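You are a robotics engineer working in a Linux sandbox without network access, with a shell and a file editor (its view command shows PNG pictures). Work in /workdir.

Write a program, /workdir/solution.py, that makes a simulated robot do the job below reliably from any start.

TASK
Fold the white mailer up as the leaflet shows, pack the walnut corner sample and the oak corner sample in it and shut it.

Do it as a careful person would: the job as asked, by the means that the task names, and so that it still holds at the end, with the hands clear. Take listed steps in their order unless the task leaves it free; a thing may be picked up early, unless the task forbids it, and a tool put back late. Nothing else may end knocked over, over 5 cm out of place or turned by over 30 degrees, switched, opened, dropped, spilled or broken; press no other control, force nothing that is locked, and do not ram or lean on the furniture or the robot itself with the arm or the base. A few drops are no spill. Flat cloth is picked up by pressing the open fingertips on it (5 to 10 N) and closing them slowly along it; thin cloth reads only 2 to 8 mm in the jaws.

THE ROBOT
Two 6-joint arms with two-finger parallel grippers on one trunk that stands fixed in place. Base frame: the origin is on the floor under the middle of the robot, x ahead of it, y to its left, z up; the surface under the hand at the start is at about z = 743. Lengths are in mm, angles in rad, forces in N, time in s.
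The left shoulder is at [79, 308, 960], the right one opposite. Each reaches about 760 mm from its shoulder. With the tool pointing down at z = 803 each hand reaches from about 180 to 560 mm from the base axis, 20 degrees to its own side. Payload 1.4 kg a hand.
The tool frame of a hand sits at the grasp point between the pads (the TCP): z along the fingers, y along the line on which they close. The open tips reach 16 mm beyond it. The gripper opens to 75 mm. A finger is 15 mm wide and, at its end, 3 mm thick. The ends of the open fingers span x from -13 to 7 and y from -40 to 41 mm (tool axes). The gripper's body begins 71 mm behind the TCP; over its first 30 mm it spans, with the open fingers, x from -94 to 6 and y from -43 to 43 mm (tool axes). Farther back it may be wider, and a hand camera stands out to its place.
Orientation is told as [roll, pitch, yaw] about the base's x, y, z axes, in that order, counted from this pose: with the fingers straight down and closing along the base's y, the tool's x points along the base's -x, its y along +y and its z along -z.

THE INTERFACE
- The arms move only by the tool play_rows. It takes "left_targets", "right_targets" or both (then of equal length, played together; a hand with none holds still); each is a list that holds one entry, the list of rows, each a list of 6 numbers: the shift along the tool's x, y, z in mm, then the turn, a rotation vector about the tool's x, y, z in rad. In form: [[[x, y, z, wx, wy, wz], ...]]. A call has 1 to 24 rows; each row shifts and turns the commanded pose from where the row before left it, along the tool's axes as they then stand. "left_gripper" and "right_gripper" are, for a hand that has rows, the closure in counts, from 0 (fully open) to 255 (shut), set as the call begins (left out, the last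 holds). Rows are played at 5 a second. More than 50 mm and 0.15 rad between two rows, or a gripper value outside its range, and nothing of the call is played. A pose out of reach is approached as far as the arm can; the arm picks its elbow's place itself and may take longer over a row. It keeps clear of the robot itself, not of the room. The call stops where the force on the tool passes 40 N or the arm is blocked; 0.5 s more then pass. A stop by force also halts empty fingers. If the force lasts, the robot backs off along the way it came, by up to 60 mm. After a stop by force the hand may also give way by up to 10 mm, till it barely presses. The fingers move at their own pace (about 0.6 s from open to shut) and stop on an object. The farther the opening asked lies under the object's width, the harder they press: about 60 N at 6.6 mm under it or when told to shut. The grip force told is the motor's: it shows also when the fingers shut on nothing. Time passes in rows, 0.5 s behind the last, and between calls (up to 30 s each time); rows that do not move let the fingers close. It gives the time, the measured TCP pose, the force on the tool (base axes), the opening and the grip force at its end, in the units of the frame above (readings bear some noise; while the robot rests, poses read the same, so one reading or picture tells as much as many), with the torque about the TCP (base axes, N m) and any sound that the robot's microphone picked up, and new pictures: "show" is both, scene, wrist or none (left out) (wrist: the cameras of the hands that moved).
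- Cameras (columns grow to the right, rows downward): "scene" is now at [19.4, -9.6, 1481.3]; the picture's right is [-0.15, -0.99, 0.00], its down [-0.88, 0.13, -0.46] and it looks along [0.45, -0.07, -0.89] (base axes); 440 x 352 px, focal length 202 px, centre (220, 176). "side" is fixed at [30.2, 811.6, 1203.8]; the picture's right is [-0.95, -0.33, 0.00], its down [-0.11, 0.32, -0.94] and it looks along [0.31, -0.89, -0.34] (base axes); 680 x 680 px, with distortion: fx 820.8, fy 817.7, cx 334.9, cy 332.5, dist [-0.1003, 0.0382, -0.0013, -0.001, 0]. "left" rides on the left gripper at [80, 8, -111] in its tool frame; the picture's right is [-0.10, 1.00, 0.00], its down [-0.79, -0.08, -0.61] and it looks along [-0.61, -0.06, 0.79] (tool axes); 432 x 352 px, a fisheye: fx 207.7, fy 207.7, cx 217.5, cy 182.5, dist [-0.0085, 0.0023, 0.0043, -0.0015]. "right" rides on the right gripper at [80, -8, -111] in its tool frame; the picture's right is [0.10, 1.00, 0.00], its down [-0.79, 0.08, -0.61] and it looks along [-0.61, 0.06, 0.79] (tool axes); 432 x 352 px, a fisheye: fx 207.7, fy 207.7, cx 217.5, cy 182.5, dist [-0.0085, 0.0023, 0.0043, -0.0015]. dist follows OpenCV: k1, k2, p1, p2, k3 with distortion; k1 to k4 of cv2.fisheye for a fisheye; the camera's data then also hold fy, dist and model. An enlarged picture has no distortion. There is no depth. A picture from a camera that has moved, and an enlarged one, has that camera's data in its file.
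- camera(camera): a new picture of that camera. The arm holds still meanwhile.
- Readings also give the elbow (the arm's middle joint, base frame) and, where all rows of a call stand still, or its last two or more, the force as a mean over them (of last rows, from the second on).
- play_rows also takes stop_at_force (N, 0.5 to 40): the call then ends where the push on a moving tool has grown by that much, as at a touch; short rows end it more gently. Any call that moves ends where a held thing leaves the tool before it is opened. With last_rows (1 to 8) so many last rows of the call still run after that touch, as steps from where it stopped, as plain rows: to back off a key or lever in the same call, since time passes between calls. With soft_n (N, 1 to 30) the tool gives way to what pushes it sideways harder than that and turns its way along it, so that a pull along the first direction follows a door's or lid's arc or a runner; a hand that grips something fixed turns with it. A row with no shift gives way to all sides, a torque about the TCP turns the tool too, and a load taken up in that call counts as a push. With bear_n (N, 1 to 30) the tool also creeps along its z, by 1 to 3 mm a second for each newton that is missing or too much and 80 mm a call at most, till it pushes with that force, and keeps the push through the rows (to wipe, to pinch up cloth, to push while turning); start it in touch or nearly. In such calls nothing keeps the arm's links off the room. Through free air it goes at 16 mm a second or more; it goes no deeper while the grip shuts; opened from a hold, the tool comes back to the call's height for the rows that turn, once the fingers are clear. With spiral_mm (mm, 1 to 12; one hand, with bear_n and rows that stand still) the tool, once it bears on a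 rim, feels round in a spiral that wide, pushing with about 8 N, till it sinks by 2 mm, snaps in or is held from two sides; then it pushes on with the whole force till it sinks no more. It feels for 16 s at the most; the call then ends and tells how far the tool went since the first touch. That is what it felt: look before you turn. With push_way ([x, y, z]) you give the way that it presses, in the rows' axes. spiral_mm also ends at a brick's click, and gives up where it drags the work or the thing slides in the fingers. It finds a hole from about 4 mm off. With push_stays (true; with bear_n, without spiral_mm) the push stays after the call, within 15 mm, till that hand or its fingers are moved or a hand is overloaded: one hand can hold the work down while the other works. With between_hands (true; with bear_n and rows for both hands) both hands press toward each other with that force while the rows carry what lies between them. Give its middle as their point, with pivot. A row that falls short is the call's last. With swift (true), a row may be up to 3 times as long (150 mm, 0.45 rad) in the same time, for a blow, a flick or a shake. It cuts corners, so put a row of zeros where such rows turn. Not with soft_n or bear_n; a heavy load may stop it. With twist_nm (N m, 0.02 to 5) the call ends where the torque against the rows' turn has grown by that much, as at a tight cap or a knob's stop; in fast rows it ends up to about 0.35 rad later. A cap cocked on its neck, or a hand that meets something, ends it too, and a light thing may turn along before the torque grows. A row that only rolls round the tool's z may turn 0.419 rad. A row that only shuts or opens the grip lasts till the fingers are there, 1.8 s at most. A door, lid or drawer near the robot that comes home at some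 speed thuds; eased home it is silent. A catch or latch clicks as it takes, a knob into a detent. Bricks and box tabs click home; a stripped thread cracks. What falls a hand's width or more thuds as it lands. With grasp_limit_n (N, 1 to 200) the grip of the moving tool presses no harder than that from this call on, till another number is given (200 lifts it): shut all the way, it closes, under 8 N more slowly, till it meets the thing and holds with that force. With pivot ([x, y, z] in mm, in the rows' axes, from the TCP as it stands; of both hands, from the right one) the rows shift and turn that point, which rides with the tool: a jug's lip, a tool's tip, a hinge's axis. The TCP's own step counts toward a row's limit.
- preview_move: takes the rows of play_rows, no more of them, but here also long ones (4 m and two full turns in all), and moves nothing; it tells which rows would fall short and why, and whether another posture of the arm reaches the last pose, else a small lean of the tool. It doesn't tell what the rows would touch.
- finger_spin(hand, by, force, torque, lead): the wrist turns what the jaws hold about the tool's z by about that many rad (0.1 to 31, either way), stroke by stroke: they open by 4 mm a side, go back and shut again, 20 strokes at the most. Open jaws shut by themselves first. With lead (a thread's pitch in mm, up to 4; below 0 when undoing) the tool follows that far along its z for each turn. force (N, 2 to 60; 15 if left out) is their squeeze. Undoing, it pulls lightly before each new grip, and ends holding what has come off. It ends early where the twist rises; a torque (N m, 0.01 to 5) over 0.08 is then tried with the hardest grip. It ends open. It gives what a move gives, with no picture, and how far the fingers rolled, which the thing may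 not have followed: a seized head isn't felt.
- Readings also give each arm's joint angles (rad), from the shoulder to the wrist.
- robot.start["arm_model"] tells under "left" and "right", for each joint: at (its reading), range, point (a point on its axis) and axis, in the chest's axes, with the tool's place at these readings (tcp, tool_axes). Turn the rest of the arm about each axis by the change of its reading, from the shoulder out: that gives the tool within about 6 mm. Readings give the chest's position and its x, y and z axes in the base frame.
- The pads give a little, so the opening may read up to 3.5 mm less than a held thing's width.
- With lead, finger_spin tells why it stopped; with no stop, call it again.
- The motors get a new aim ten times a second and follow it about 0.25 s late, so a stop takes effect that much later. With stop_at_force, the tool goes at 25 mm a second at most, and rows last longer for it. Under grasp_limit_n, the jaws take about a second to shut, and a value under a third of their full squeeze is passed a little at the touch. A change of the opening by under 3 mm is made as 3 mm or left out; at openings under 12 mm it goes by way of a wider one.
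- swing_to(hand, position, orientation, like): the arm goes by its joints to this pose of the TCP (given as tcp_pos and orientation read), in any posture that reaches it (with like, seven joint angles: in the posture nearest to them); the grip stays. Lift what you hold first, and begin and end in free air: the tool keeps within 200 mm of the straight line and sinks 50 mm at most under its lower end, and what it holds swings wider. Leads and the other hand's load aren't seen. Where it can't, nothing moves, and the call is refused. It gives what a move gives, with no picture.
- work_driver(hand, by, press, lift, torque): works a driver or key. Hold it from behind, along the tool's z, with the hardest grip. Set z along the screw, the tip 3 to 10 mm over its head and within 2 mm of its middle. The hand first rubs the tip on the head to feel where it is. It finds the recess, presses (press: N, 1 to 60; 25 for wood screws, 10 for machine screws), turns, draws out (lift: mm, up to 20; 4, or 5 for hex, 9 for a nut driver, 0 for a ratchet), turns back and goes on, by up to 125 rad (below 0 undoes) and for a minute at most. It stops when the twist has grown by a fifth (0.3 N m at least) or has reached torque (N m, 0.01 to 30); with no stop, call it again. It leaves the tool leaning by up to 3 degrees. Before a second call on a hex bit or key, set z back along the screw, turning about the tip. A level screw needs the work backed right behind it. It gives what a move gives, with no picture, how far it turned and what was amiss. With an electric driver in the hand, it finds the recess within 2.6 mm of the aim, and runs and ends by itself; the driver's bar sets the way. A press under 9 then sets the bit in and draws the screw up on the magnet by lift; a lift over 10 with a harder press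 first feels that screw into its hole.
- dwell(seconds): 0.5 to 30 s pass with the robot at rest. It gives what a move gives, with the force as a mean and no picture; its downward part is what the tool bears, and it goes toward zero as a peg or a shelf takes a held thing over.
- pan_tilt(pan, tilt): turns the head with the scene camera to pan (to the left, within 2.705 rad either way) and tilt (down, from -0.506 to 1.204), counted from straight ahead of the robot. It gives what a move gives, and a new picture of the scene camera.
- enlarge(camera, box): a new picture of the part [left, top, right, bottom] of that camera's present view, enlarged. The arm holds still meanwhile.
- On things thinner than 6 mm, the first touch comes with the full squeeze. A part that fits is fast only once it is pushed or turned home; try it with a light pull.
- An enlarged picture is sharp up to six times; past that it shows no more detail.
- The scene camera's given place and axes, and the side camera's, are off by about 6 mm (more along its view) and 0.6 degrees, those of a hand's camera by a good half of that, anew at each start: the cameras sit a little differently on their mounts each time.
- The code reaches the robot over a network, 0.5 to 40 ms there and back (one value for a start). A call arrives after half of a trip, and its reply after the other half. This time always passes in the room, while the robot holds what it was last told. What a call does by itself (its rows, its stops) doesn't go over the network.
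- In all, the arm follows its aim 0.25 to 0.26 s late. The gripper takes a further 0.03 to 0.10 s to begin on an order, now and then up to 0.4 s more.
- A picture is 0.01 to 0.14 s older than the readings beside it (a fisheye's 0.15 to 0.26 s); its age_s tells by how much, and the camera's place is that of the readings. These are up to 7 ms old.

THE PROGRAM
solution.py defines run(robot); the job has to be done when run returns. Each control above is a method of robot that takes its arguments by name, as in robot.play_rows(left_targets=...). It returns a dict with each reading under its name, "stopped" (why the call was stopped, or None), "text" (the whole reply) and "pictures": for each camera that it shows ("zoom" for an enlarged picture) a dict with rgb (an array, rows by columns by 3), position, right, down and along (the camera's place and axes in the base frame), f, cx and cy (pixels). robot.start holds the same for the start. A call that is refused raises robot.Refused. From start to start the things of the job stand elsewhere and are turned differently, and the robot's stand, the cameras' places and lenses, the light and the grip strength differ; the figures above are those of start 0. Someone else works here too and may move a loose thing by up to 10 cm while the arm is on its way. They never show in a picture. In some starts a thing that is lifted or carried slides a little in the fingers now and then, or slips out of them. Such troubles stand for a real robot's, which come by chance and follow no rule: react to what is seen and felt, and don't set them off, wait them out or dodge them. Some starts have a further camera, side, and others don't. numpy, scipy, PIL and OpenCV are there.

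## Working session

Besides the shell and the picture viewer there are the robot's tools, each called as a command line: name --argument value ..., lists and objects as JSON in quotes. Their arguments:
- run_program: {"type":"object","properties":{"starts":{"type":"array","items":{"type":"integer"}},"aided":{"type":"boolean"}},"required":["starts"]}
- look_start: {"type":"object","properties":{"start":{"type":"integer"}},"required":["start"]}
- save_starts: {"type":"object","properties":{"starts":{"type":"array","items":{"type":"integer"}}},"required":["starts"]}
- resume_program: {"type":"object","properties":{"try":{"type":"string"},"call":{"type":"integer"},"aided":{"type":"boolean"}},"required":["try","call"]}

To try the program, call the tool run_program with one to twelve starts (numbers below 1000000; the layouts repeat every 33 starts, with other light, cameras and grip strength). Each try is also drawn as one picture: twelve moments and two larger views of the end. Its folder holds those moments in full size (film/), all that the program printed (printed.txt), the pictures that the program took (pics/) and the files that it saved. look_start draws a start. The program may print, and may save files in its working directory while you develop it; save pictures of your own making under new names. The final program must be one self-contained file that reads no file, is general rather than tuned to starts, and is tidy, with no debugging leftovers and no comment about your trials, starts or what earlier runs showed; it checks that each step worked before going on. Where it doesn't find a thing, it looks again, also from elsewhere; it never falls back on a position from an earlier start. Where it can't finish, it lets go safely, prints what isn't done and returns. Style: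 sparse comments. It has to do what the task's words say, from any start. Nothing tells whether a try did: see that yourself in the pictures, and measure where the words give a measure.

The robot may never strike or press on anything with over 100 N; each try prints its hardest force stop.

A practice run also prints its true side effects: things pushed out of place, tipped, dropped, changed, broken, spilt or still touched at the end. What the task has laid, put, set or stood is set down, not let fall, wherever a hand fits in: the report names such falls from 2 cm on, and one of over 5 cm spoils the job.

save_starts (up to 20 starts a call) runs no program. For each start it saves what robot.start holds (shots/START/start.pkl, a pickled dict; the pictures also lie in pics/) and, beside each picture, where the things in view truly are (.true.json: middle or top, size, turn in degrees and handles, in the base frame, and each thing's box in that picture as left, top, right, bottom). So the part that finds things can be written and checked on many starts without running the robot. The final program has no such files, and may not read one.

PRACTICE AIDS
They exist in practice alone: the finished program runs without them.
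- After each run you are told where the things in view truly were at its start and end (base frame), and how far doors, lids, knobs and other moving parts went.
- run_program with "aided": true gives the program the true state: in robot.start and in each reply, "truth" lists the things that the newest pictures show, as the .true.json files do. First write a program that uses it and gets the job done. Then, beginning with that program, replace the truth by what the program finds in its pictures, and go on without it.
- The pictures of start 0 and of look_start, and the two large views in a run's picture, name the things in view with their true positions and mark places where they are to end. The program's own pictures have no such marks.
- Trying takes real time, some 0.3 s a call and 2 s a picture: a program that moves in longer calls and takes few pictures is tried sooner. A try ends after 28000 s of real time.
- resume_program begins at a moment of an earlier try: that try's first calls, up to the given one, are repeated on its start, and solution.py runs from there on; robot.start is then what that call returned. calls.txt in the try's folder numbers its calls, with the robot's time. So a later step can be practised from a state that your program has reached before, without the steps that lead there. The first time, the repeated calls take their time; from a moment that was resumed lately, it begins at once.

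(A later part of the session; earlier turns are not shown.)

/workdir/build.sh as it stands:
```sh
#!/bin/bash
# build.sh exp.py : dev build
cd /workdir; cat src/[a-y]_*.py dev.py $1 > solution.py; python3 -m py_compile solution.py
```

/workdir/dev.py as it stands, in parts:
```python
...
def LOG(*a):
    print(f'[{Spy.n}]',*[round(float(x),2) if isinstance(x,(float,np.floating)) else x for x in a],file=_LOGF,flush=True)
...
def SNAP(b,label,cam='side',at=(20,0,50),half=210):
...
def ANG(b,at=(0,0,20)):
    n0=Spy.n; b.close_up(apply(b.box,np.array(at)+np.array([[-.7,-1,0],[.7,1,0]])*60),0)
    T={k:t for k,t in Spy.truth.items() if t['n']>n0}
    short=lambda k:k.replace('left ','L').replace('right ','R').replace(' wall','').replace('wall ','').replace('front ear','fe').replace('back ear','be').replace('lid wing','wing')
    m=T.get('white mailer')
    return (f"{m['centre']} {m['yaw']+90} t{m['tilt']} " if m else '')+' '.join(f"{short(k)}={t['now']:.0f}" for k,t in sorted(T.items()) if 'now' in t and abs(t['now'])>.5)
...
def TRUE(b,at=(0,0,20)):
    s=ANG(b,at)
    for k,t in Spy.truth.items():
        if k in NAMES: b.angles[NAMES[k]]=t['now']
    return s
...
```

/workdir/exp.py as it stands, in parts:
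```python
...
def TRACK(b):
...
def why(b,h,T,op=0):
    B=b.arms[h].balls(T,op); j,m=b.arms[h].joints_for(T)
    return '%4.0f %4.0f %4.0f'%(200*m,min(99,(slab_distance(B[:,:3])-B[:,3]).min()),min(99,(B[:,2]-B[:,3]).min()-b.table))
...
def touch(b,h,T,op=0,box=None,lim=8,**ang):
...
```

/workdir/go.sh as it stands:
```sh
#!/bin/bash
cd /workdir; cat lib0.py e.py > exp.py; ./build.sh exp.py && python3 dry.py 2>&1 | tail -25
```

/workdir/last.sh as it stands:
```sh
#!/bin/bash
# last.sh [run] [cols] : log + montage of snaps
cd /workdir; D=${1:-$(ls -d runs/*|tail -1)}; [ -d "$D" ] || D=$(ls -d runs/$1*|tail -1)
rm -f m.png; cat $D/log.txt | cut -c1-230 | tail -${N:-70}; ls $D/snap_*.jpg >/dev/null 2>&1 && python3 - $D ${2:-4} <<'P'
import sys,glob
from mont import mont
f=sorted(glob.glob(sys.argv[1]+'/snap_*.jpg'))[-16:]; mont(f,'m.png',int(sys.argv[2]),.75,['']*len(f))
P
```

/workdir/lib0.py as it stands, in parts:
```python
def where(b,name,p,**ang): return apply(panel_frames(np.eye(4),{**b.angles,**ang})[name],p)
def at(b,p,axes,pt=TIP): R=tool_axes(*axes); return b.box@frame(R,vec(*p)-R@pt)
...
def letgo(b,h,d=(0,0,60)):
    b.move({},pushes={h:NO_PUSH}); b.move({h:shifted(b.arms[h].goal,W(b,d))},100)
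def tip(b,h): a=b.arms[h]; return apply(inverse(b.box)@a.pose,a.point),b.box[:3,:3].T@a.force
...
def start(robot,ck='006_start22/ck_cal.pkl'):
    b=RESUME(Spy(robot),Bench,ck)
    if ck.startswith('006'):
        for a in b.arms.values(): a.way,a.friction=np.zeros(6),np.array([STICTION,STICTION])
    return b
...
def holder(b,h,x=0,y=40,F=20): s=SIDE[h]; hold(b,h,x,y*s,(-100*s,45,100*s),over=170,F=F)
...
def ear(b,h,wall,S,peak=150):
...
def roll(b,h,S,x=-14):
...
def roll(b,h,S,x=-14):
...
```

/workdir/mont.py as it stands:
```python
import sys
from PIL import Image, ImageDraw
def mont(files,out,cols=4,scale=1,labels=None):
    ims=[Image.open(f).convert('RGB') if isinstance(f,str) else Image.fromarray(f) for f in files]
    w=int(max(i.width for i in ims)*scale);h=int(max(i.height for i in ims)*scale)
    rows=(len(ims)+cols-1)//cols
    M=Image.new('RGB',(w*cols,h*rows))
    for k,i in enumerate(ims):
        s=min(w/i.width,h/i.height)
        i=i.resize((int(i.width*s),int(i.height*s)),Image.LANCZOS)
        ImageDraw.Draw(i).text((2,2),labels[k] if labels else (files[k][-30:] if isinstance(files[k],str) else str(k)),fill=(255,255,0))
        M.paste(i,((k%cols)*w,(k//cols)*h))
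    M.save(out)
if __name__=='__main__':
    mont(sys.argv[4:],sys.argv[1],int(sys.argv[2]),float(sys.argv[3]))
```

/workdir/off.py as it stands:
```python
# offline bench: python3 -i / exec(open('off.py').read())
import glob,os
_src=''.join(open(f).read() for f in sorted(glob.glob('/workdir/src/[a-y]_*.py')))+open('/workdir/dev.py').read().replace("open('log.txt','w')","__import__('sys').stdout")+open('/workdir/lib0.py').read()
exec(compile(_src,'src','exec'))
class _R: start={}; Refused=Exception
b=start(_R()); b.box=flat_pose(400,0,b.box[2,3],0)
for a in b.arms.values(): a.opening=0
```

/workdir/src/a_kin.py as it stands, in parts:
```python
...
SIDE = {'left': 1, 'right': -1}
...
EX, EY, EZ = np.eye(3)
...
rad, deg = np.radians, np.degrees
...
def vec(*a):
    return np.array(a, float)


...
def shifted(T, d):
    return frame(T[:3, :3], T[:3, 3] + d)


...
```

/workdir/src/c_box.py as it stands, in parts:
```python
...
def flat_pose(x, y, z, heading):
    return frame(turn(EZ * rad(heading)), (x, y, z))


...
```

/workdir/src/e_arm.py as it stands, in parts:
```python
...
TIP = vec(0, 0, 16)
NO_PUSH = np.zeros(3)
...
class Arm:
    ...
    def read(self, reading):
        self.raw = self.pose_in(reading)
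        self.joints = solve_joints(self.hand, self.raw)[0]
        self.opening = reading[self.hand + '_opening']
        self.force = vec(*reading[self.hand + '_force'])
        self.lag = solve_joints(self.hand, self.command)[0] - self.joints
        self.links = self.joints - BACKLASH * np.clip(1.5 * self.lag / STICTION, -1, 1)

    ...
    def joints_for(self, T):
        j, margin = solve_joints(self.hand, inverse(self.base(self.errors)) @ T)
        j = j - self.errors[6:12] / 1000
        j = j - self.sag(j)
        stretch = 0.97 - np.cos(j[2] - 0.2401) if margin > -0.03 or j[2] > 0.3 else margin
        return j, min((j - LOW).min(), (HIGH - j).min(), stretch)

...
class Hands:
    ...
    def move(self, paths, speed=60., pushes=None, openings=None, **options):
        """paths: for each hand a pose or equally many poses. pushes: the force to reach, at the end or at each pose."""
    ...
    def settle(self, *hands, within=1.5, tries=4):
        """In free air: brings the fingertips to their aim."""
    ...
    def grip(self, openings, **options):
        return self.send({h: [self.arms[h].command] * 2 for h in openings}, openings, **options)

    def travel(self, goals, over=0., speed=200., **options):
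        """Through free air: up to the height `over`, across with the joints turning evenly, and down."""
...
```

resume_program --try "034_start22" --call 337 --aided true

```text
start 22: the program ran to its end; ended at 549 s after 24 calls; force stops 0; side effects: sample mailer is still touched; sample mailer left side is still touched; sample mailer left inner is still touched; picture: runs/041_start22/film.png
truly, at the start (base frame, mm): white mailer middle [394.0, 32.0, 758.0], turned -81.0 degrees; walnut corner sample middle [514.0, 326.0, 766.0], turned -88.0 degrees; white mailer inside top [398.0, 32.0, 759.0], turned -81.0 degrees; oak corner sample middle [520.0, -260.0, 766.0], turned -50.0 degrees; white mailer left front ear middle [277.0, 150.0, 758.0], turned to -0.0 degrees (shut 90.0, open 0.0); white mailer left outer wall middle [372.0, 170.0, 758.0], turned to 0.0 degrees (shut 90.0, open 0.0); white mailer left wall top middle [366.0, 204.0, 758.0], turned to -0.0 degrees (shut 90.0, open 0.0); white mailer left inner wall middle [361.0, 238.0, 758.0], turned to -0.0 degrees (shut 90.0, open 0.0); white mailer front wall middle [297.0, 16.0, 758.0], turned to 0.0 degrees (shut 90.0, open 0.0); white mailer left back ear middle [468.0, 180.0, 758.0], turned to 0.0 degrees (shut 90.0, open 0.0); white mailer back wall middle [491.0, 47.0, 758.0], turned to 0.0 degrees (shut 90.0, open 0.0); white mailer right front ear middle [320.0, -117.0, 758.0], turned to -0.0 degrees (shut 90.0, open 0.0); white mailer left lid wing middle [568.0, 182.0, 758.0], turned to 0.0 degrees (shut 90.0, open 0.0); white mailer right outer wall middle [416.0, -106.0, 758.0], turned to 0.0 degrees (shut 90.0, open 0.0); white mailer lid middle [586.0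, 63.0, 758.0], turned to -0.0 degrees (shut 90.0, open 0.0); packing work board middle [523.0, -49.0, 752.0], turned -81.0 degrees
truly, at the end (base frame, mm): white mailer middle [405.0, -43.0, 758.0], turned -82.0 degrees; walnut corner sample middle [514.0, 326.0, 766.0], turned -88.0 degrees; white mailer inside top [409.0, -42.0, 759.0], turned -82.0 degrees; oak corner sample middle [539.0, -287.0, 766.0], turned -43.0 degrees; white mailer left wall top middle [390.0, 64.0, 824.0], turned to 9.7 degrees (shut 90.0, open 0.0); white mailer left inner wall middle [393.0, 38.0, 810.0], turned to 113.8 degrees (shut 90.0, open 0.0); white mailer left outer wall middle [390.0, 64.0, 790.0], turned to 89.9 degrees (shut 90.0, open 0.0); white mailer left front ear middle [346.0, 55.0, 795.0], turned to 89.6 degrees (shut 90.0, open 0.0); white mailer left back ear middle [435.0, 67.0, 795.0], turned to 89.6 degrees (shut 90.0, open 0.0); white mailer right outer wall middle [424.0, -182.0, 758.0], turned to 0.0 degrees (shut 90.0, open 0.0); white mailer front wall middle [331.0, -53.0, 788.0], turned to 75.8 degrees (shut 90.0, open 0.0); white mailer right front ear middle [348.0, -187.0, 787.0], turned to -5.1 degrees (shut 90.0, open 0.0); white mailer back wall middle [478.0, -33.0, 789.0], turned to 75.8 degrees (shut 90.0, open 0.0); white mailer right wall top middle [429.0, -216.0, 758.0], turned to -0.2 degrees (shut 90.0, open 0.0); white mailer right back ear middle [497.0, -166.0, 787.0], turned to -1.3 degrees (shut 90.0, open 0.0); white mailer left lid wing middle [483.0, 90.0, 884.0], turned to 1.4 degrees (shut 90.0, open 0.0)
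truly, parts that move: white mailer left front ear turns from 90 (shut) to 0 (open) degrees: -0 at the start, -0 to 98 on the way, 89.6 at the end; white mailer left outer wall turns from 90 (shut) to 0 (open) degrees: 0 at the start, 0 to 92.5 on the way, 89.9 at the end; white mailer left wall top turns from 90 (shut) to 0 (open) degrees: -0 at the start, -0.3 to 9.7 on the way, 9.7 at the end; white mailer left inner wall turns from 90 (shut) to 0 (open) degrees: -0 at the start, -0 to 113.8 on the way, 113.8 at the end; white mailer front wall turns from 90 (shut) to 0 (open) degrees: 0 at the start, 0 to 75.8 on the way, 75.8 at the end; white mailer left back ear turns from 90 (shut) to 0 (open) degrees: 0 at the start, 0 to 96.4 on the way, 89.6 at the end; white mailer back wall turns from 90 (shut) to 0 (open) degrees: 0 at the start, 0 to 75.8 on the way, 75.8 at the end; white mailer right front ear turns from 90 (shut) to 0 (open) degrees: -0 at the start, -5.1 to -0 on the way, -5.1 at the end
```

```bash
cd /workdir && ./last.sh
```

```text
[340] (27, 80, 14, 60, 0) [-10.3 170.7  48.4] 5.24 0.0
[341] SNAP (27, 80, 14, 60, 0) [404.0, -43.0, 758.0] 8.0 tilt 0 back=69 front=73 Lbe=73 Lfe=75 Linner=61 Louter=29 Ltop=5 Rbe=-1 Rfe=-5
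[342] (60, 80, 16, 60, 42) [-15.9 133.9  73.4] 2.82 41.4
[343] SNAP (60, 80, 16, 60, 42) [404.0, -43.0, 758.0] 8.0 tilt 0 back=69 front=73 Lbe=73 Lfe=75 Linner=82 Louter=48 Ltop=9 Rbe=-1 Rfe=-5
[344] (90, 85, 20, 56, 42) [-14.8  89.2  77.2] 3.63 42.2
[345] SNAP (90, 85, 20, 56, 42) [404.0, -43.0, 758.0] 8.0 tilt 0 back=69 front=73 Lbe=88 Lfe=88 Linner=74 Louter=87 Ltop=6 Rbe=-1 Rfe=-5
[346] 66 66.1 0.7 [-12.6 110.8  28.3]
[347] SNAP 66 [404.0, -43.0, 758.0] 8.0 tilt 0 back=69 front=73 Lbe=92 Lfe=91 Linner=71 Louter=91 Ltop=6 Rbe=-1 Rfe=-5
[348] 66 66.1 1.5 [-11.2 109.4  24.9]
[349] SNAP 66 [404.0, -43.0, 758.0] 8.0 tilt 0 back=69 front=73 Lbe=96 Lfe=98 Linner=84 Louter=92 Ltop=9 Rbe=-1 Rfe=-5
[350] 54 57.4 13.0 [-11.7 107.2  34.2]
[351] SNAP 54 [404.0, -43.0, 758.0] 8.0 tilt 0 back=70 front=73 Lbe=96 Lfe=98 Linner=88 Louter=92 Ltop=9 Rbe=-1 Rfe=-5
[352] 38 52.1 7.9 [-11.3 101.8  44.2]
[353] SNAP 38 [404.0, -43.0, 758.0] 8.0 tilt 0 back=70 front=73 Lbe=95 Lfe=96 Linner=91 Lwing=2 Louter=92 Ltop=8 Rbe=-1 Rfe=-5
[354] 22 48.3 11.8 [-11.4  96.9  48.7]
[355] SNAP 22 [404.0, -43.0, 758.0] 8.0 tilt 0 back=71 front=73 Lbe=91 Lfe=91 Linner=99 Lwing=1 Louter=91 Ltop=6 Rbe=-1 Rfe=-5
[356] 14 47.5 8.7 [-11.3  92.9  49.5]
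[357] SNAP 14 [404.0, -43.0, 758.0] 8.0 tilt 0 back=71 front=73 Lbe=91 Lfe=92 Linner=100 Lwing=1 Louter=91 Ltop=8 Rbe=-1 Rfe=-5
[358] 39.1 18.8
[359] SNAP squeeze [405.0, -43.0, 758.0] 8.0 tilt 0 back=74 front=74 Lbe=90 Lfe=90 Linner=109 Lwing=1 Louter=90 Ltop=7 Rbe=-1 Rfe=-5
[361] SNAP open [405.0, -43.0, 758.0] 8.0 tilt 0 back=76 front=76 Lbe=90 Lfe=90 Linner=114 Lwing=1 Louter=90 Ltop=10 Rbe=-1 Rfe=-5
```

View /workdir/m.png

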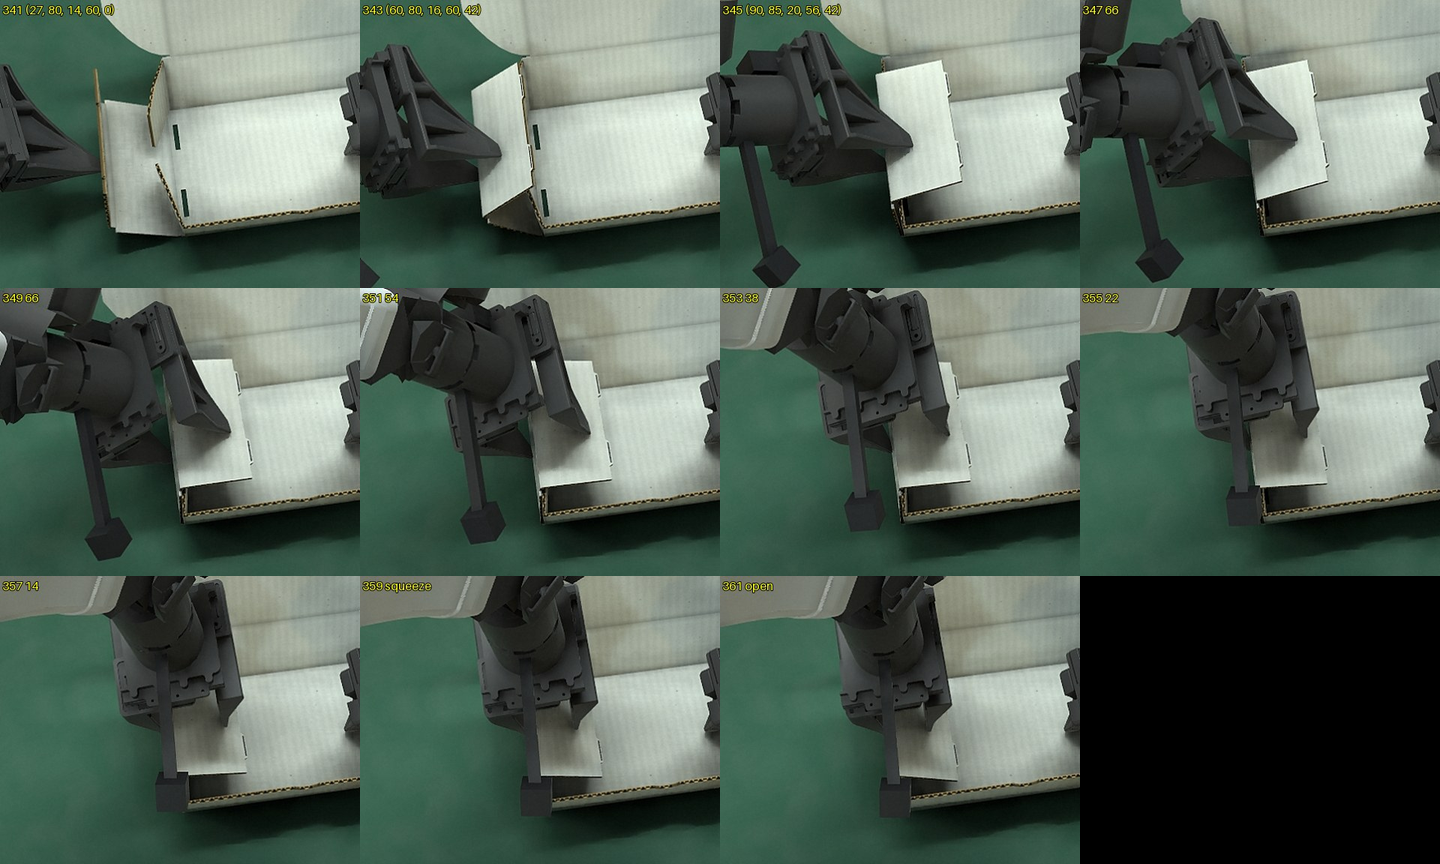

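```bash
cd /workdir
cat >> lib0.py <<'P'
def clamp(b,h,S,F=12):
    s=SIDE[h]; a=b.arms[h]; a.point=TIP
    p=np.array([where(b,f'{h} {w} ear',(sx*121,s*150,0)) for w,sx in (('front',-1),('back',1))]); LOG('ears',p)
    y,z=p[:,1].mean(),p[:,2].max(); ax=(-90*s,0,0)
    b.travel({h:at(b,(0,y,z+10),ax)},over=b.table+130,openings={h:75}); b.settle(h)
    b.move({h:at(b,(0,y,z-3),ax)},20); b.move({},pushes={h:-4*EZ}); LOG(tip(b,h)[0]); S('on')
    for op in (62,50,42):
        b.move({h:at(b,(0,y,55),ax)},20,openings={h:op},pushes={h:-6*EZ}); LOG(op,a.opening,tip(b,h)[0]); S(op)
    b.move({},pushes={h:-F*EZ}); LOG(tip(b,h)[0]); S('F')
P
cat > e.py <<'P'
def run(robot):
    b=start(robot,'034_start22/ck_337.pkl'); b.angles['left inner']=43
    S=lambda t:SNAP(b,str(t),'scene',at=(0,-100,50),half=130)
    letgo(b,R,(0,0,70)); b.travel({R:at(b,(0,-260,140),(60,20,-90))},over=b.table+150)
    holder(b,L,-5,55); LOG(TRUE(b))
    ear(b,R,'back',lambda t:0,145); ear(b,R,'front',lambda t:0,145); S('ears'); LOG(TRUE(b,(0,-100,20)))
    clamp(b,R,S)
P
./go.sh; grep -n "def tool_axes" -A8 src/a_kin.py; grep -n "LOW\b" src/a_kin.py | head -3
```

```text
dry ok
113:def tool_axes(heading, lean=0., toward=0.):
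114-    """Fingers down, body toward `heading`; then the wrist is leant by `lean` toward `toward` (degrees)."""
115-    axis = vec(-np.sin(rad(toward)), np.cos(rad(toward)), 0)
116-    return turn(axis * rad(lean)) @ turn(EZ * rad(heading)) @ DOWN
117-
118-
119-def blend(A, B, t, point):
120-    R = A[:3, :3] @ turn(t * turn_vector(A[:3, :3].T @ B[:3, :3]))
121-    return frame(R, (1 - t) * apply(A, point) + t * apply(B, point) - R @ point)
67:LOW = vec(-2.58, -1.535, 0.035, -1.535, -1.535, -2.059)
110:    return j, min((j - LOW).min(), (HIGH - j).min(), 0.97 - c)
```

resume_program --try "034_start22" --call 337 --aided true

```text
start 22: the program ran to its end; ended at 576 s after 43 calls; force stops 0; side effects: sample mailer left inner is still touched; sample mailer right front ear is still touched; sample mailer left front ear is still touched; picture: runs/042_start22/film.png
truly, at the start (base frame, mm): white mailer middle [394.0, 32.0, 758.0], turned -81.0 degrees; walnut corner sample middle [514.0, 326.0, 766.0], turned -88.0 degrees; white mailer inside top [398.0, 32.0, 759.0], turned -81.0 degrees; oak corner sample middle [520.0, -260.0, 766.0], turned -50.0 degrees; white mailer left front ear middle [277.0, 150.0, 758.0], turned to -0.0 degrees (shut 90.0, open 0.0); white mailer left outer wall middle [372.0, 170.0, 758.0], turned to 0.0 degrees (shut 90.0, open 0.0); white mailer left wall top middle [366.0, 204.0, 758.0], turned to -0.0 degrees (shut 90.0, open 0.0); white mailer left inner wall middle [361.0, 238.0, 758.0], turned to -0.0 degrees (shut 90.0, open 0.0); white mailer front wall middle [297.0, 16.0, 758.0], turned to 0.0 degrees (shut 90.0, open 0.0); white mailer left back ear middle [468.0, 180.0, 758.0], turned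 to 0.0 degrees (shut 90.0, open 0.0); white mailer back wall middle [491.0, 47.0, 758.0], turned to 0.0 degrees (shut 90.0, open 0.0); white mailer right front ear middle [320.0, -117.0, 758.0], turned to -0.0 degrees (shut 90.0, open 0.0); white mailer left lid wing middle [568.0, 182.0, 758.0], turned to 0.0 degrees (shut 90.0, open 0.0); white mailer right outer wall middle [416.0, -106.0, 758.0], turned to 0.0 degrees (shut 90.0, open 0.0); white mailer lid middle [586.0, 63.0, 758.0], turned to -0.0 degrees (shut 90.0, open 0.0); packing work board middle [523.0, -49.0, 752.0], turned -81.0 degrees
truly, at the end (base frame, mm): white mailer middle [404.0, -44.0, 758.0], turned -82.0 degrees; walnut corner sample middle [514.0, 326.0, 766.0], turned -88.0 degrees; white mailer inside top [408.0, -43.0, 759.0], turned -82.0 degrees; oak corner sample middle [539.0, -287.0, 766.0], turned -43.0 degrees; white mailer right front ear middle [385.0, -155.0, 787.0], turned to 85.7 degrees (shut 90.0, open 0.0); white mailer left back ear middle [438.0, 76.0, 796.0], turned to 72.7 degrees (shut 90.0, open 0.0); white mailer left front ear middle [353.0, 61.0, 787.0], turned to 77.8 degrees (shut 90.0, open 0.0); white mailer right back ear middle [471.0, -151.0, 796.0], turned to 68.6 degrees (shut 90.0, open 0.0); white mailer right outer wall middle [425.0, -182.0, 758.0], turned to 0.0 degrees (shut 90.0, open 0.0); white mailer left outer wall middle [384.0, 95.0, 758.0], turned to 0.0 degrees (shut 90.0, open 0.0); white mailer right wall top middle [430.0, -217.0, 758.0], turned to 0.1 degrees (shut 90.0, open 0.0); white mailer back wall middle [481.0, -32.0, 788.0], turned to 69.8 degrees (shut 90.0, open 0.0); white mailer front wall middle [340.0, -53.0, 789.0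], turned to 92.0 degrees (shut 90.0, open 0.0); white mailer left wall top middle [379.0, 130.0, 758.0], turned to -0.1 degrees (shut 90.0, open 0.0); white mailer right inner wall middle [435.0, -251.0, 758.0], turned to 0.2 degrees (shut 90.0, open 0.0); white mailer right lid wing middle [532.0, -147.0, 879.0], turned to -1.3 degrees (shut 90.0, open 0.0)
truly, parts that move: white mailer left front ear turns from 90 (shut) to 0 (open) degrees: -0 at the start, -0 to 83.2 on the way, 77.8 at the end; white mailer left outer wall turns from 90 (shut) to 0 (open) degrees: 0 at the start, 0 to 0.3 on the way, 0 at the end; white mailer left wall top turns from 90 (shut) to 0 (open) degrees: -0 at the start, -0.3 to -0 on the way, -0.1 at the end; white mailer left inner wall turns from 90 (shut) to 0 (open) degrees: -0 at the start, -0 to 43 on the way, 41.2 at the end; white mailer front wall turns from 90 (shut) to 0 (open) degrees: 0 at the start, 0 to 92.1 on the way, 92 at the end; white mailer left back ear turns from 90 (shut) to 0 (open) degrees: 0 at the start, 0 to 72.7 on the way, 72.7 at the end; white mailer back wall turns from 90 (shut) to 0 (open) degrees: 0 at the start, 0 to 69.8 on the way, 69.8 at the end; white mailer right front ear turns from 90 (shut) to 0 (open) degrees: -0 at the start, -5.1 to 85.9 on the way, 85.7 at the end
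```

```bash
cd /workdir && ./last.sh
```

```text
[350] [405.0, -43.0, 758.0] 8.0 t0 back=69 front=92 Lbe=73 Lfe=79 Linner=41 Lwing=2 lid=1
[363] SNAP ears [405.0, -43.0, 758.0] 8.0 tilt 0 back=67 front=92 Lbe=73 Lfe=78 Linner=41 Rbe=73 Rfe=86
[364] [405.0, -43.0, 758.0] 8.0 t0 back=67 front=92 Lbe=73 Lfe=78 Linner=41 Rbe=73 Rfe=86
[364] ears [[ -19.7 -108.3   52.9]
 [  48.3 -118.2   67. ]]
[371] [  -0.5 -116.    62.3]
[372] SNAP on [405.0, -43.0, 758.0] 8.0 tilt 0 back=68 front=92 Lbe=73 Lfe=78 Rbe=70 Rfe=86 Rwing=-1
[373] 62 61.6 [  -5.3 -117.2   51. ]
[374] SNAP 62 [405.0, -43.0, 758.0] 8.0 tilt 0 back=70 front=92 Lbe=73 Lfe=78 Rbe=69 Rfe=86 Rwing=-1
[375] 50 50.5 [  -6.7 -118.9   50.3]
[376] SNAP 50 [404.0, -43.0, 758.0] 8.0 tilt 0 back=70 front=92 Lbe=73 Lfe=78 Rbe=69 Rfe=86 Rwing=-1
[377] 42 42.6 [  -8.2 -119.4   49.7]
[378] SNAP 42 [404.0, -44.0, 758.0] 8.0 tilt 0 back=70 front=92 Lbe=73 Lfe=78 Rbe=69 Rfe=86 Rwing=-1
[379] [  -8.5 -118.7   48.8]
[380] SNAP F [404.0, -44.0, 758.0] 8.0 tilt 0 back=70 front=92 Lbe=73 Lfe=78 Rbe=69 Rfe=86 Rwing=-1
```

View /workdir/m.png

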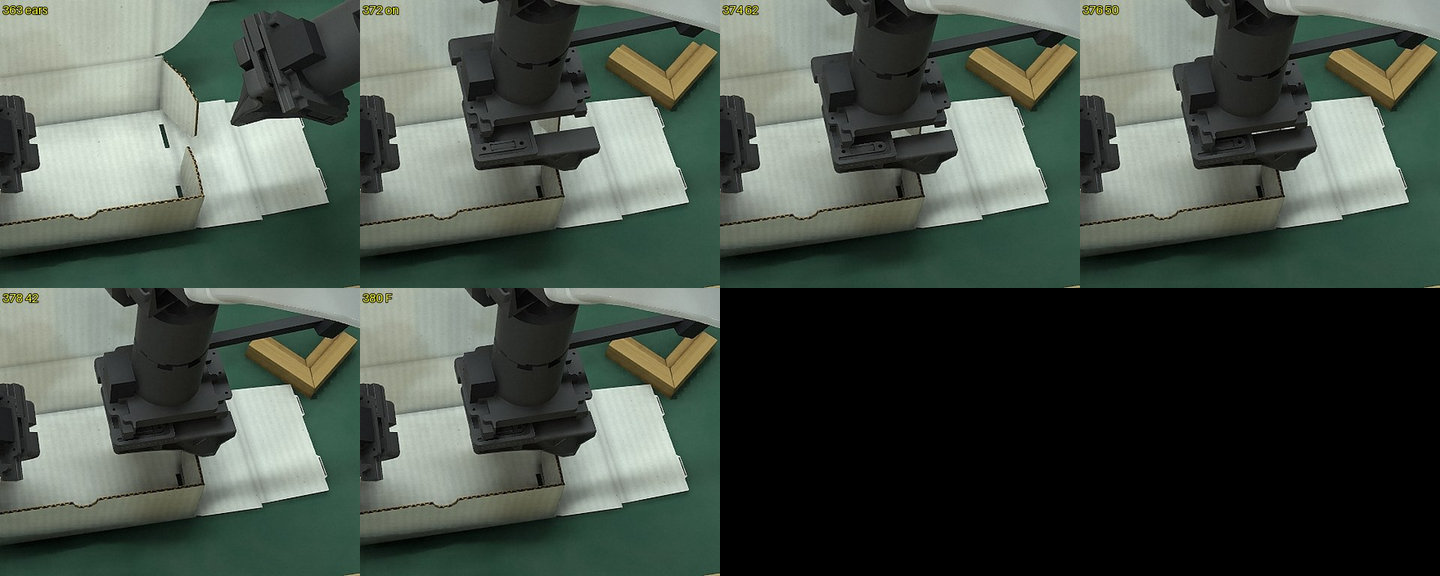

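```bash
cd /workdir && cat > t.py <<'P'
exec(open('off.py').read())
for bx in ((404,-43,8),(410,0,0),(410,30,0)):
  b.box=flat_pose(bx[0],bx[1],b.box[2,3],bx[2])
  for lean in (35,45,55):
    for hd in (-90,):
        T=at(b,(0,-95,55),(hd,lean,hd)); print(bx,lean,hd,why(b,R,T,75),deg(b.arms[R].joints_for(T)[0]).round(),touch(b,R,T,50,front=90,back=90,right_front_ear=75,right_back_ear=75,right_inner=20))
P
python3 t.py
```

```text
(404, -43, 8) 35 -90  102   99   73 [  3.  36. 107.  39.  35.  89.] tip/Rfront ear:-0 tip/Rback ear:-0
(404, -43, 8) 45 -90  120   99   52 [  0.  41. 105.  39.  45.  84.] tip/Rfront ear:0 tip/Rback ear:0
(404, -43, 8) 55 -90  118   99   30 [ -2.  47. 103.  42.  54.  78.] tip/Rfront ear:1 tip/Rback ear:1
(410, 0, 0) 35 -90   38   99   73 [ 10.  31. 117.  24.  35. 107.] tip/Rfront ear:-0 tip/Rback ear:-0
(410, 0, 0) 45 -90   47   99   52 [  7.  34. 119.  18.  45. 105.] tip/Rfront ear:0 tip/Rback ear:0
(410, 0, 0) 55 -90   52   99   30 [  5.  39. 119.  12.  55. 103.] tip/Rfront ear:1 tip/Rback ear:1
(410, 30, 0) 35 -90   18   99   73 [ 15.  31. 116.  21.  34. 113.] tip/Rfront ear:-0 tip/Rback ear:-0
(410, 30, 0) 45 -90   23   99   52 [ 12.  34. 119.  13.  44. 111.] tip/Rfront ear:0 tip/Rback ear:0
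(410, 30, 0) 55 -90   23   99   30 [ 10.  39. 121.   5.  54. 111.] tip/Rfront ear:1 tip/Rback ear:1
```

```bash
cd /workdir && cat >> lib0.py <<'P'
def clamp(b,h,S,F=12):
    s=SIDE[h]; a=b.arms[h]; pt=vec(-22,0,-6); a.point=pt
    p=np.array([where(b,f'{h} {w} ear',(sx*121,s*150,0)) for w,sx in (('front',-1),('back',1))]); LOG('ears',p)
    y,z=p[:,1].mean(),p[:,2].max(); ax=(90*s,52,90*s)
    b.travel({h:at(b,(0,y,z+14),ax,pt)},over=b.table+130,openings={h:75}); b.settle(h,within=2.5)
    b.move({h:at(b,(0,y,z-3),ax,pt)},20); b.move({},pushes={h:-3*EZ}); LOG(tip(b,h)[0]); S('on')
    for op in (60,46):
        b.move({h:at(b,(0,y,55),ax,pt)},20,openings={h:op},pushes={h:-6*EZ}); LOG(op,a.opening,tip(b,h)[0]); S(op)
    b.move({},pushes={h:-F*EZ}); LOG(tip(b,h)[0]); S('F')
P
cat > e.py <<'P'
def run(robot):
    b=start(robot,'042_start22/ck_363.pkl')
    S=lambda t:SNAP(b,str(t),'scene',at=(0,-100,50),half=130)
    letgo(b,L,(0,0,90));  LOG(TRUE(b,(0,-100,20)))
    clamp(b,R,S)
    S=lambda t:SNAP(b,str(t),'scene',at=(0,100,50),half=130)
    roll(b,L,S)
P
./go.sh
```

```text
    go (0, 20, 30, 60, 0) fing/Linner:3
    go (0, 45, 14, 60, 0) fing/Linner:-1
dry ok
```

resume_program --try "042_start22" --call 363 --aided true

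```text
start 22: the program ran to its end; ended at 608 s after 42 calls; force stops 0; side effects: sample mailer left inner is still touched; sample mailer right front ear is still touched; sample mailer right back ear is still touched; picture: runs/043_start22/film.png
truly, at the start (base frame, mm): white mailer middle [394.0, 32.0, 758.0], turned -81.0 degrees; walnut corner sample middle [514.0, 326.0, 766.0], turned -88.0 degrees; white mailer inside top [398.0, 32.0, 759.0], turned -81.0 degrees; oak corner sample middle [520.0, -260.0, 766.0], turned -50.0 degrees; white mailer left front ear middle [277.0, 150.0, 758.0], turned to -0.0 degrees (shut 90.0, open 0.0); white mailer left outer wall middle [372.0, 170.0, 758.0], turned to 0.0 degrees (shut 90.0, open 0.0); white mailer left wall top middle [366.0, 204.0, 758.0], turned to -0.0 degrees (shut 90.0, open 0.0); white mailer left inner wall middle [361.0, 238.0, 758.0], turned to -0.0 degrees (shut 90.0, open 0.0); white mailer front wall middle [297.0, 16.0, 758.0], turned to 0.0 degrees (shut 90.0, open 0.0); white mailer left back ear middle [468.0, 180.0, 758.0], turned to 0.0 degrees (shut 90.0, open 0.0); white mailer back wall middle [491.0, 47.0, 758.0], turned to 0.0 degrees (shut 90.0, open 0.0); white mailer right front ear middle [320.0, -117.0, 758.0], turned to -0.0 degrees (shut 90.0, open 0.0); white mailer left lid wing middle [568.0, 182.0, 758.0], turned to 0.0 degrees (shut 90.0, open 0.0); white mailer right outer wall middle [416.0, -106.0, 758.0], turned to 0.0 degrees (shut 90.0, open 0.0); white mailer lid middle [586.0, 63.0, 758.0], turned to -0.0 degrees (shut 90.0, open 0.0); packing work board middle [523.0, -49.0, 752.0], turned -81.0 degrees
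truly, at the end (base frame, mm): white mailer middle [411.0, -46.0, 758.0], turned -85.0 degrees; walnut corner sample middle [514.0, 326.0, 766.0], turned -88.0 degrees; white mailer inside top [415.0, -46.0, 759.0], turned -85.0 degrees; oak corner sample middle [540.0, -287.0, 766.0], turned -42.0 degrees; white mailer left front ear middle [365.0, 55.0, 788.0], turned to 89.6 degrees (shut 90.0, open 0.0); white mailer left outer wall middle [401.0, 62.0, 790.0], turned to 89.6 degrees (shut 90.0, open 0.0); white mailer left inner wall middle [402.0, 50.0, 795.0], turned to 114.6 degrees (shut 90.0, open 0.0); white mailer left wall top middle [401.0, 59.0, 823.0], turned to 53.4 degrees (shut 90.0, open 0.0); white mailer right front ear middle [375.0, -179.0, 788.0], turned to 37.6 degrees (shut 90.0, open 0.0); white mailer right back ear middle [464.0, -158.0, 790.0], turned to 68.1 degrees (shut 90.0, open 0.0); white mailer left back ear middle [441.0, 62.0, 791.0], turned to 89.6 degrees (shut 90.0, open 0.0); white mailer right outer wall middle [425.0, -186.0, 758.0], turned to 0.7 degrees (shut 90.0, open 0.0); white mailer right wall top middle [428.0, -220.0, 759.0], turned to 0.1 degrees (shut 90.0, open 0.0); white mailer right lid wing middle [501.0, -159.0, 887.0], turned to -1.3 degrees (shut 90.0, open 0.0); white mailer front wall middle [345.0, -53.0, 789.0], turned to 89.9 degrees (shut 90.0, open 0.0); white mailer right inner wall middle [431.0, -255.0, 759.0], turned to 0.2 degrees (shut 90.0, open 0.0)
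truly, parts that move: white mailer left front ear turns from 90 (shut) to 0 (open) degrees: -0 at the start, -0 to 116.9 on the way, 89.6 at the end; white mailer left outer wall turns from 90 (shut) to 0 (open) degrees: 0 at the start, 0 to 91.3 on the way, 89.6 at the end; white mailer left wall top turns from 90 (shut) to 0 (open) degrees: -0 at the start, -0.3 to 59.3 on the way, 53.4 at the end; white mailer left inner wall turns from 90 (shut) to 0 (open) degrees: -0 at the start, -0 to 120.2 on the way, 114.6 at the end; white mailer front wall turns from 90 (shut) to 0 (open) degrees: 0 at the start, 0 to 92.1 on the way, 89.9 at the end; white mailer left back ear turns from 90 (shut) to 0 (open) degrees: 0 at the start, 0 to 101.1 on the way, 89.6 at the end; white mailer back wall turns from 90 (shut) to 0 (open) degrees: 0 at the start, 0 to 80.5 on the way, 80.5 at the end; white mailer right front ear turns from 90 (shut) to 0 (open) degrees: -0 at the start, -5.1 to 85.9 on the way, 37.6 at the end
```

```bash
cd /workdir && ./last.sh
```

```text
[366] [405.0, -43.0, 758.0] 8.0 t0 back=67 front=81 Lbe=73 Lfe=75 Lwing=1 lid=1 Rbe=73 Rfe=49
[366] ears [[ -41.4 -134.3   59.2]
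 [  48.3 -118.2   67. ]]
[373] [  -0.8 -127.5   65.3]
[374] SNAP on [405.0, -43.0, 758.0] 8.0 tilt 0 back=68 front=81 Lbe=73 Lfe=75 Lwing=1 Rbe=73 Rfe=49 Rwing=-1
[375] 60 60.0 [  -4.7 -127.4   59.5]
[376] SNAP 60 [405.0, -43.0, 758.0] 8.0 tilt 0 front=81 Lbe=73 Lfe=75 Lwing=1 Rbe=73 Rfe=49 Rwing=-1
[377] 46 45.6 [  -4.4 -128.4   56.1]
[378] SNAP 46 [405.0, -43.0, 758.0] 8.0 tilt 0 back=80 front=87 Lbe=73 Lfe=75 Lwing=1 Rbe=73 Rfe=49 Rwing=-1
[379] [  -4.5 -128.7   54.5]
[380] SNAP F [405.0, -43.0, 758.0] 8.0 tilt 0 back=80 front=87 Lbe=73 Lfe=75 Lwing=1 Rbe=73 Rfe=49 Rwing=-1
[384] (27, 80, 14, 60, 0) [-10.9 174.4  44.1] 7.03 0.0
[385] SNAP (27, 80, 14, 60, 0) [405.0, -43.0, 769.0] 8.0 tilt 6 front=87 Lbe=73 Lfe=75 Linner=47 Louter=14 Ltop=2 Rbe=70 Rfe=44 Rwing=-1 Router=6
[386] (60, 80, 16, 60, 42) [-10.9 133.6  75.3] 4.8 42.2
[387] SNAP (60, 80, 16, 60, 42) [406.0, -43.0, 763.0] 8.0 tilt 3 Lbe=86 Lfe=88 Linner=47 Lwing=1 Louter=68 Ltop=2 Rbe=67 Rfe=40 Rwing=-1 Router=3
[388] (90, 85, 20, 56, 42) [-10.  105.3  73.2] 17.33 42.2
[389] SNAP (90, 85, 20, 56, 42) [406.0, -43.0, 760.0] 7.0 tilt 1 Lbe=96 Lfe=104 Linner=47 Lwing=1 Louter=91 Ltop=12 Rbe=67 Rfe=39 Rwing=-1 Router=1
[390] 66 65.4 0.0 [ -3.7 143.3  18.5]
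[391] SNAP 66 [413.0, -47.0, 758.0] 5.0 tilt 0 Lbe=101 Lfe=117 Linner=47 Lwing=1 Louter=91 Ltop=47 Rbe=70 Rfe=40 Rwing=-1 Router=1
[392] 66 66.1 0.1 [ -8.2 106.9  29.5]
[393] SNAP 66 [413.0, -47.0, 758.0] 5.0 tilt 0 front=89 Lbe=90 Lfe=90 Linner=56 Louter=89 Ltop=34 Rbe=70 Rfe=39 Rwing=-1 Router=1
[394] 54 54.3 0.4 [-10.9 107.1  13.5]
[395] SNAP 54 [413.0, -47.0, 758.0] 5.0 tilt 0 front=89 Lbe=90 Lfe=90 Linner=77 Louter=90 Ltop=50 Rbe=70 Rfe=39 Rwing=-1 Router=1
[396] 38 37.6 1.1 [-12.1 107.6  10.8]
[397] SNAP 38 [413.0, -47.0, 758.0] 5.0 tilt 0 front=90 Lbe=89 Lfe=89 Linner=95 Louter=87 Ltop=55 Rbe=69 Rfe=38 Rwing=-1 Router=1
[398] 22 20.5 0.3 [-13.4 107.6   6.5]
[399] SNAP 22 [413.0, -47.0, 758.0] 5.0 tilt 0 front=90 Lbe=90 Lfe=90 Linner=113 Louter=90 Ltop=56 Rbe=69 Rfe=38 Rwing=-1 Router=1
[400] 14 12.5 1.5 [-13.1 108.1   6.5]
[401] SNAP 14 [413.0, -47.0, 758.0] 5.0 tilt 0 front=90 Lbe=90 Lfe=90 Linner=120 Louter=90 Ltop=58 Rbe=69 Rfe=38 Rwing=-1 Router=1
[402] 9.5 21.5
[403] SNAP squeeze [411.0, -46.0, 758.0] 5.0 tilt 0 front=90 Lbe=90 Lfe=90 Linner=120 Louter=90 Ltop=59 Rbe=68 Rfe=38 Rwing=-1 Router=1
[405] SNAP open [411.0, -46.0, 758.0] 5.0 tilt 0 front=90 Lbe=90 Lfe=90 Linner=115 Louter=90 Ltop=53 Rbe=68 Rfe=38 Rwing=-1 Router=1
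```

View /workdir/m.png

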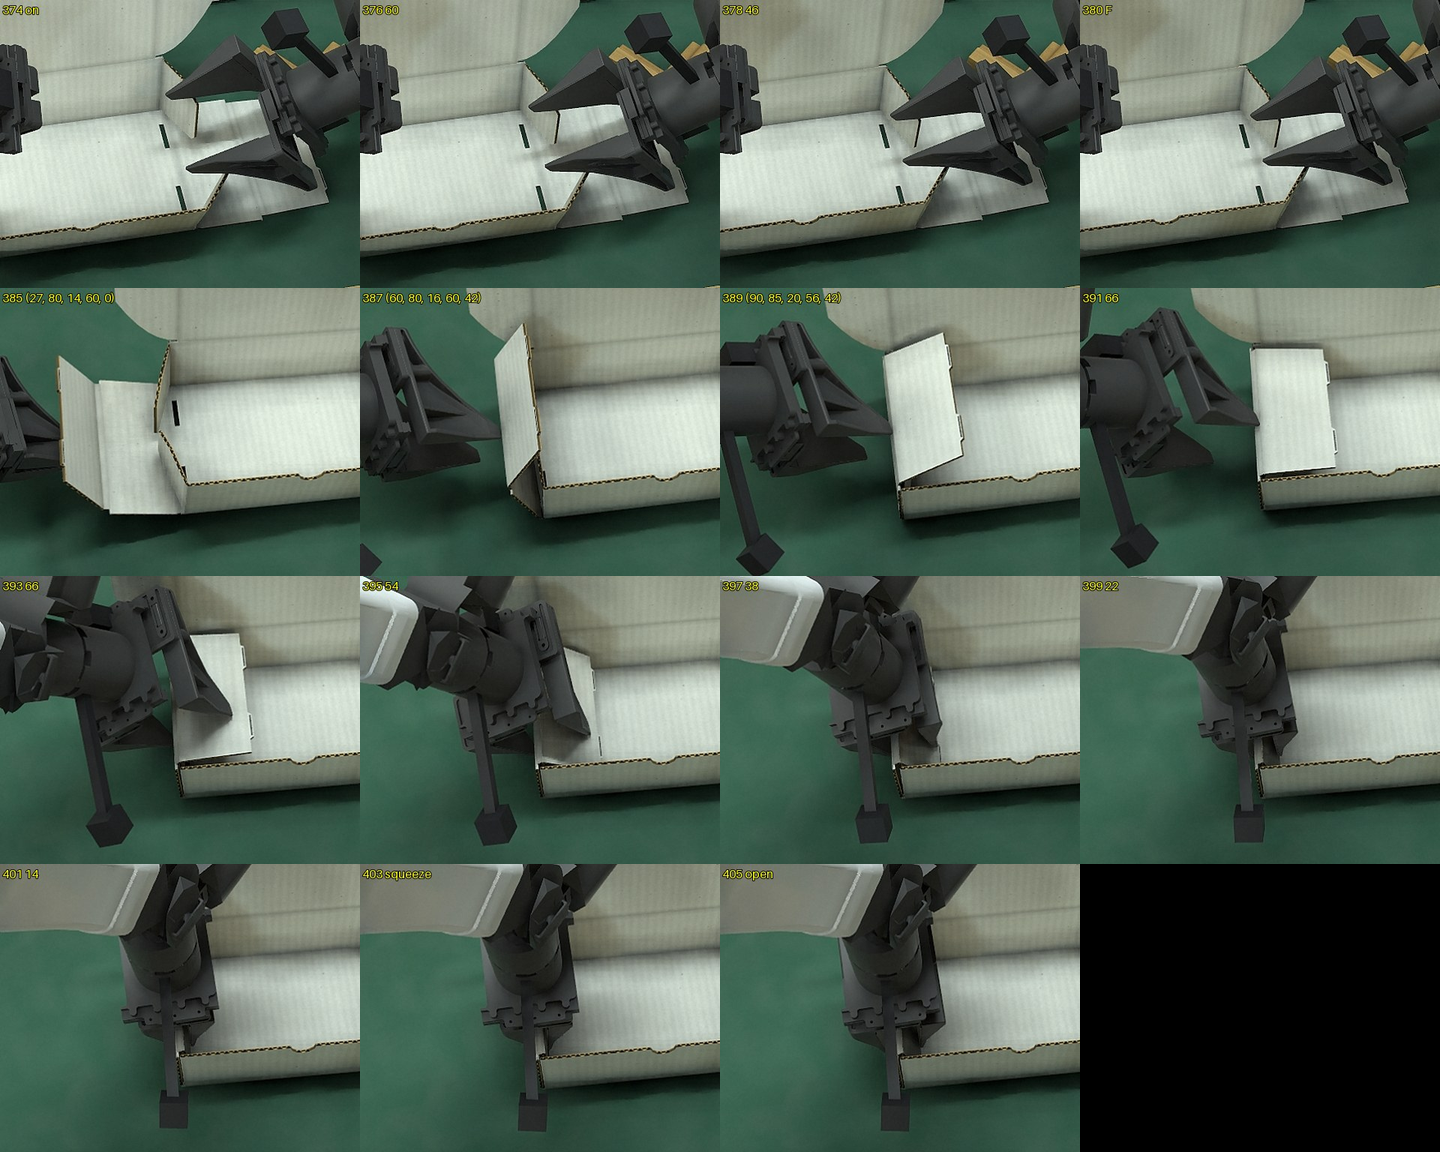

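```bash
cd /workdir && cat > e.py <<'P'
def run(robot):
    b=start(robot,'043_start22/ck_405.pkl'); TRACK(b)
    S=lambda t:SNAP(b,str(t),'scene',at=(0,0,50),half=190)
    b.grip({R:25}); S('25')
    a=b.arms[L]; T=a.goal
    for G,N in ((6,15),(10,22),(14,30)):
        b.move({L:shifted(T,15*EZ)},30,pushes={L:NO_PUSH}); r=b.grip({L:0},grasp_limit_n=G); r=b.grip({L:0}); LOG(a.opening,r['left_grasp_force'],tip(b,L)[0],ANG(b,(0,100,50)))
        r=b.move({},pushes={L:-N*EZ}); LOG(a.opening,r['left_grasp_force'],*tip(b,L)); S(N)
        b.move({},pushes={L:NO_PUSH}); b.grip({L:22}); LOG(ANG(b,(0,100,50)))
P
./go.sh
```

```text
dry ok
```

resume_program --try "043_start22" --call 405 --aided true

```text
start 22: the program ran to its end; ended at 631 s after 30 calls; force stops 0; side effects: sample mailer left inner is still touched; sample mailer right front ear is still touched; picture: runs/044_start22/film.png
truly, at the start (base frame, mm): white mailer middle [394.0, 32.0, 758.0], turned -81.0 degrees; walnut corner sample middle [514.0, 326.0, 766.0], turned -88.0 degrees; white mailer inside top [398.0, 32.0, 759.0], turned -81.0 degrees; oak corner sample middle [520.0, -260.0, 766.0], turned -50.0 degrees; white mailer left front ear middle [277.0, 150.0, 758.0], turned to -0.0 degrees (shut 90.0, open 0.0); white mailer left outer wall middle [372.0, 170.0, 758.0], turned to 0.0 degrees (shut 90.0, open 0.0); white mailer left wall top middle [366.0, 204.0, 758.0], turned to -0.0 degrees (shut 90.0, open 0.0); white mailer left inner wall middle [361.0, 238.0, 758.0], turned to -0.0 degrees (shut 90.0, open 0.0); white mailer front wall middle [297.0, 16.0, 758.0], turned to 0.0 degrees (shut 90.0, open 0.0); white mailer left back ear middle [468.0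, 180.0, 758.0], turned to 0.0 degrees (shut 90.0, open 0.0); white mailer back wall middle [491.0, 47.0, 758.0], turned to 0.0 degrees (shut 90.0, open 0.0); white mailer right front ear middle [320.0, -117.0, 758.0], turned to -0.0 degrees (shut 90.0, open 0.0); white mailer left lid wing middle [568.0, 182.0, 758.0], turned to 0.0 degrees (shut 90.0, open 0.0); white mailer right outer wall middle [416.0, -106.0, 758.0], turned to 0.0 degrees (shut 90.0, open 0.0); white mailer lid middle [586.0, 63.0, 758.0], turned to -0.0 degrees (shut 90.0, open 0.0); packing work board middle [523.0, -49.0, 752.0], turned -81.0 degrees
truly, at the end (base frame, mm): white mailer middle [406.0, -43.0, 761.0], turned -83.0 degrees; walnut corner sample middle [514.0, 326.0, 766.0], turned -88.0 degrees; white mailer inside top [410.0, -43.0, 762.0], turned -83.0 degrees; oak corner sample middle [540.0, -287.0, 766.0], turned -42.0 degrees; white mailer left front ear middle [357.0, 55.0, 793.0], turned to 89.6 degrees (shut 90.0, open 0.0); white mailer left inner wall middle [394.0, 49.0, 801.0], turned to 113.7 degrees (shut 90.0, open 0.0); white mailer left outer wall middle [392.0, 63.0, 795.0], turned to 89.4 degrees (shut 90.0, open 0.0); white mailer left wall top middle [393.0, 60.0, 829.0], turned to 48.9 degrees (shut 90.0, open 0.0); white mailer right front ear middle [379.0, -174.0, 787.0], turned to 46.6 degrees (shut 90.0, open 0.0); white mailer right back ear middle [464.0, -154.0, 791.0], turned to 68.2 degrees (shut 90.0, open 0.0); white mailer left back ear middle [433.0, 65.0, 797.0], turned to 89.5 degrees (shut 90.0, open 0.0); white mailer right outer wall middle [425.0, -182.0, 758.0], turned to 1.5 degrees (shut 90.0, open 0.0); white mailer right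 wall top middle [429.0, -217.0, 758.0], turned to 0.1 degrees (shut 90.0, open 0.0); white mailer right lid wing middle [504.0, -156.0, 886.0], turned to -1.3 degrees (shut 90.0, open 0.0); white mailer front wall middle [341.0, -53.0, 792.0], turned to 91.4 degrees (shut 90.0, open 0.0); white mailer right inner wall middle [434.0, -251.0, 758.0], turned to 0.2 degrees (shut 90.0, open 0.0)
truly, parts that move: white mailer left front ear turns from 90 (shut) to 0 (open) degrees: -0 at the start, -0 to 116.9 on the way, 89.6 at the end; white mailer left outer wall turns from 90 (shut) to 0 (open) degrees: 0 at the start, 0 to 91.3 on the way, 89.4 at the end; white mailer left wall top turns from 90 (shut) to 0 (open) degrees: -0 at the start, -0.1 to 59.4 on the way, 48.9 at the end; white mailer left inner wall turns from 90 (shut) to 0 (open) degrees: -0 at the start, -0 to 123.2 on the way, 113.7 at the end; white mailer front wall turns from 90 (shut) to 0 (open) degrees: 0 at the start, 0 to 92 on the way, 91.4 at the end; white mailer left back ear turns from 90 (shut) to 0 (open) degrees: 0 at the start, 0 to 101.1 on the way, 89.5 at the end; white mailer back wall turns from 90 (shut) to 0 (open) degrees: 0 at the start, 0 to 80.5 on the way, 80.5 at the end; white mailer right front ear turns from 90 (shut) to 0 (open) degrees: -0 at the start, -0 to 85.8 on the way, 46.6 at the end
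```

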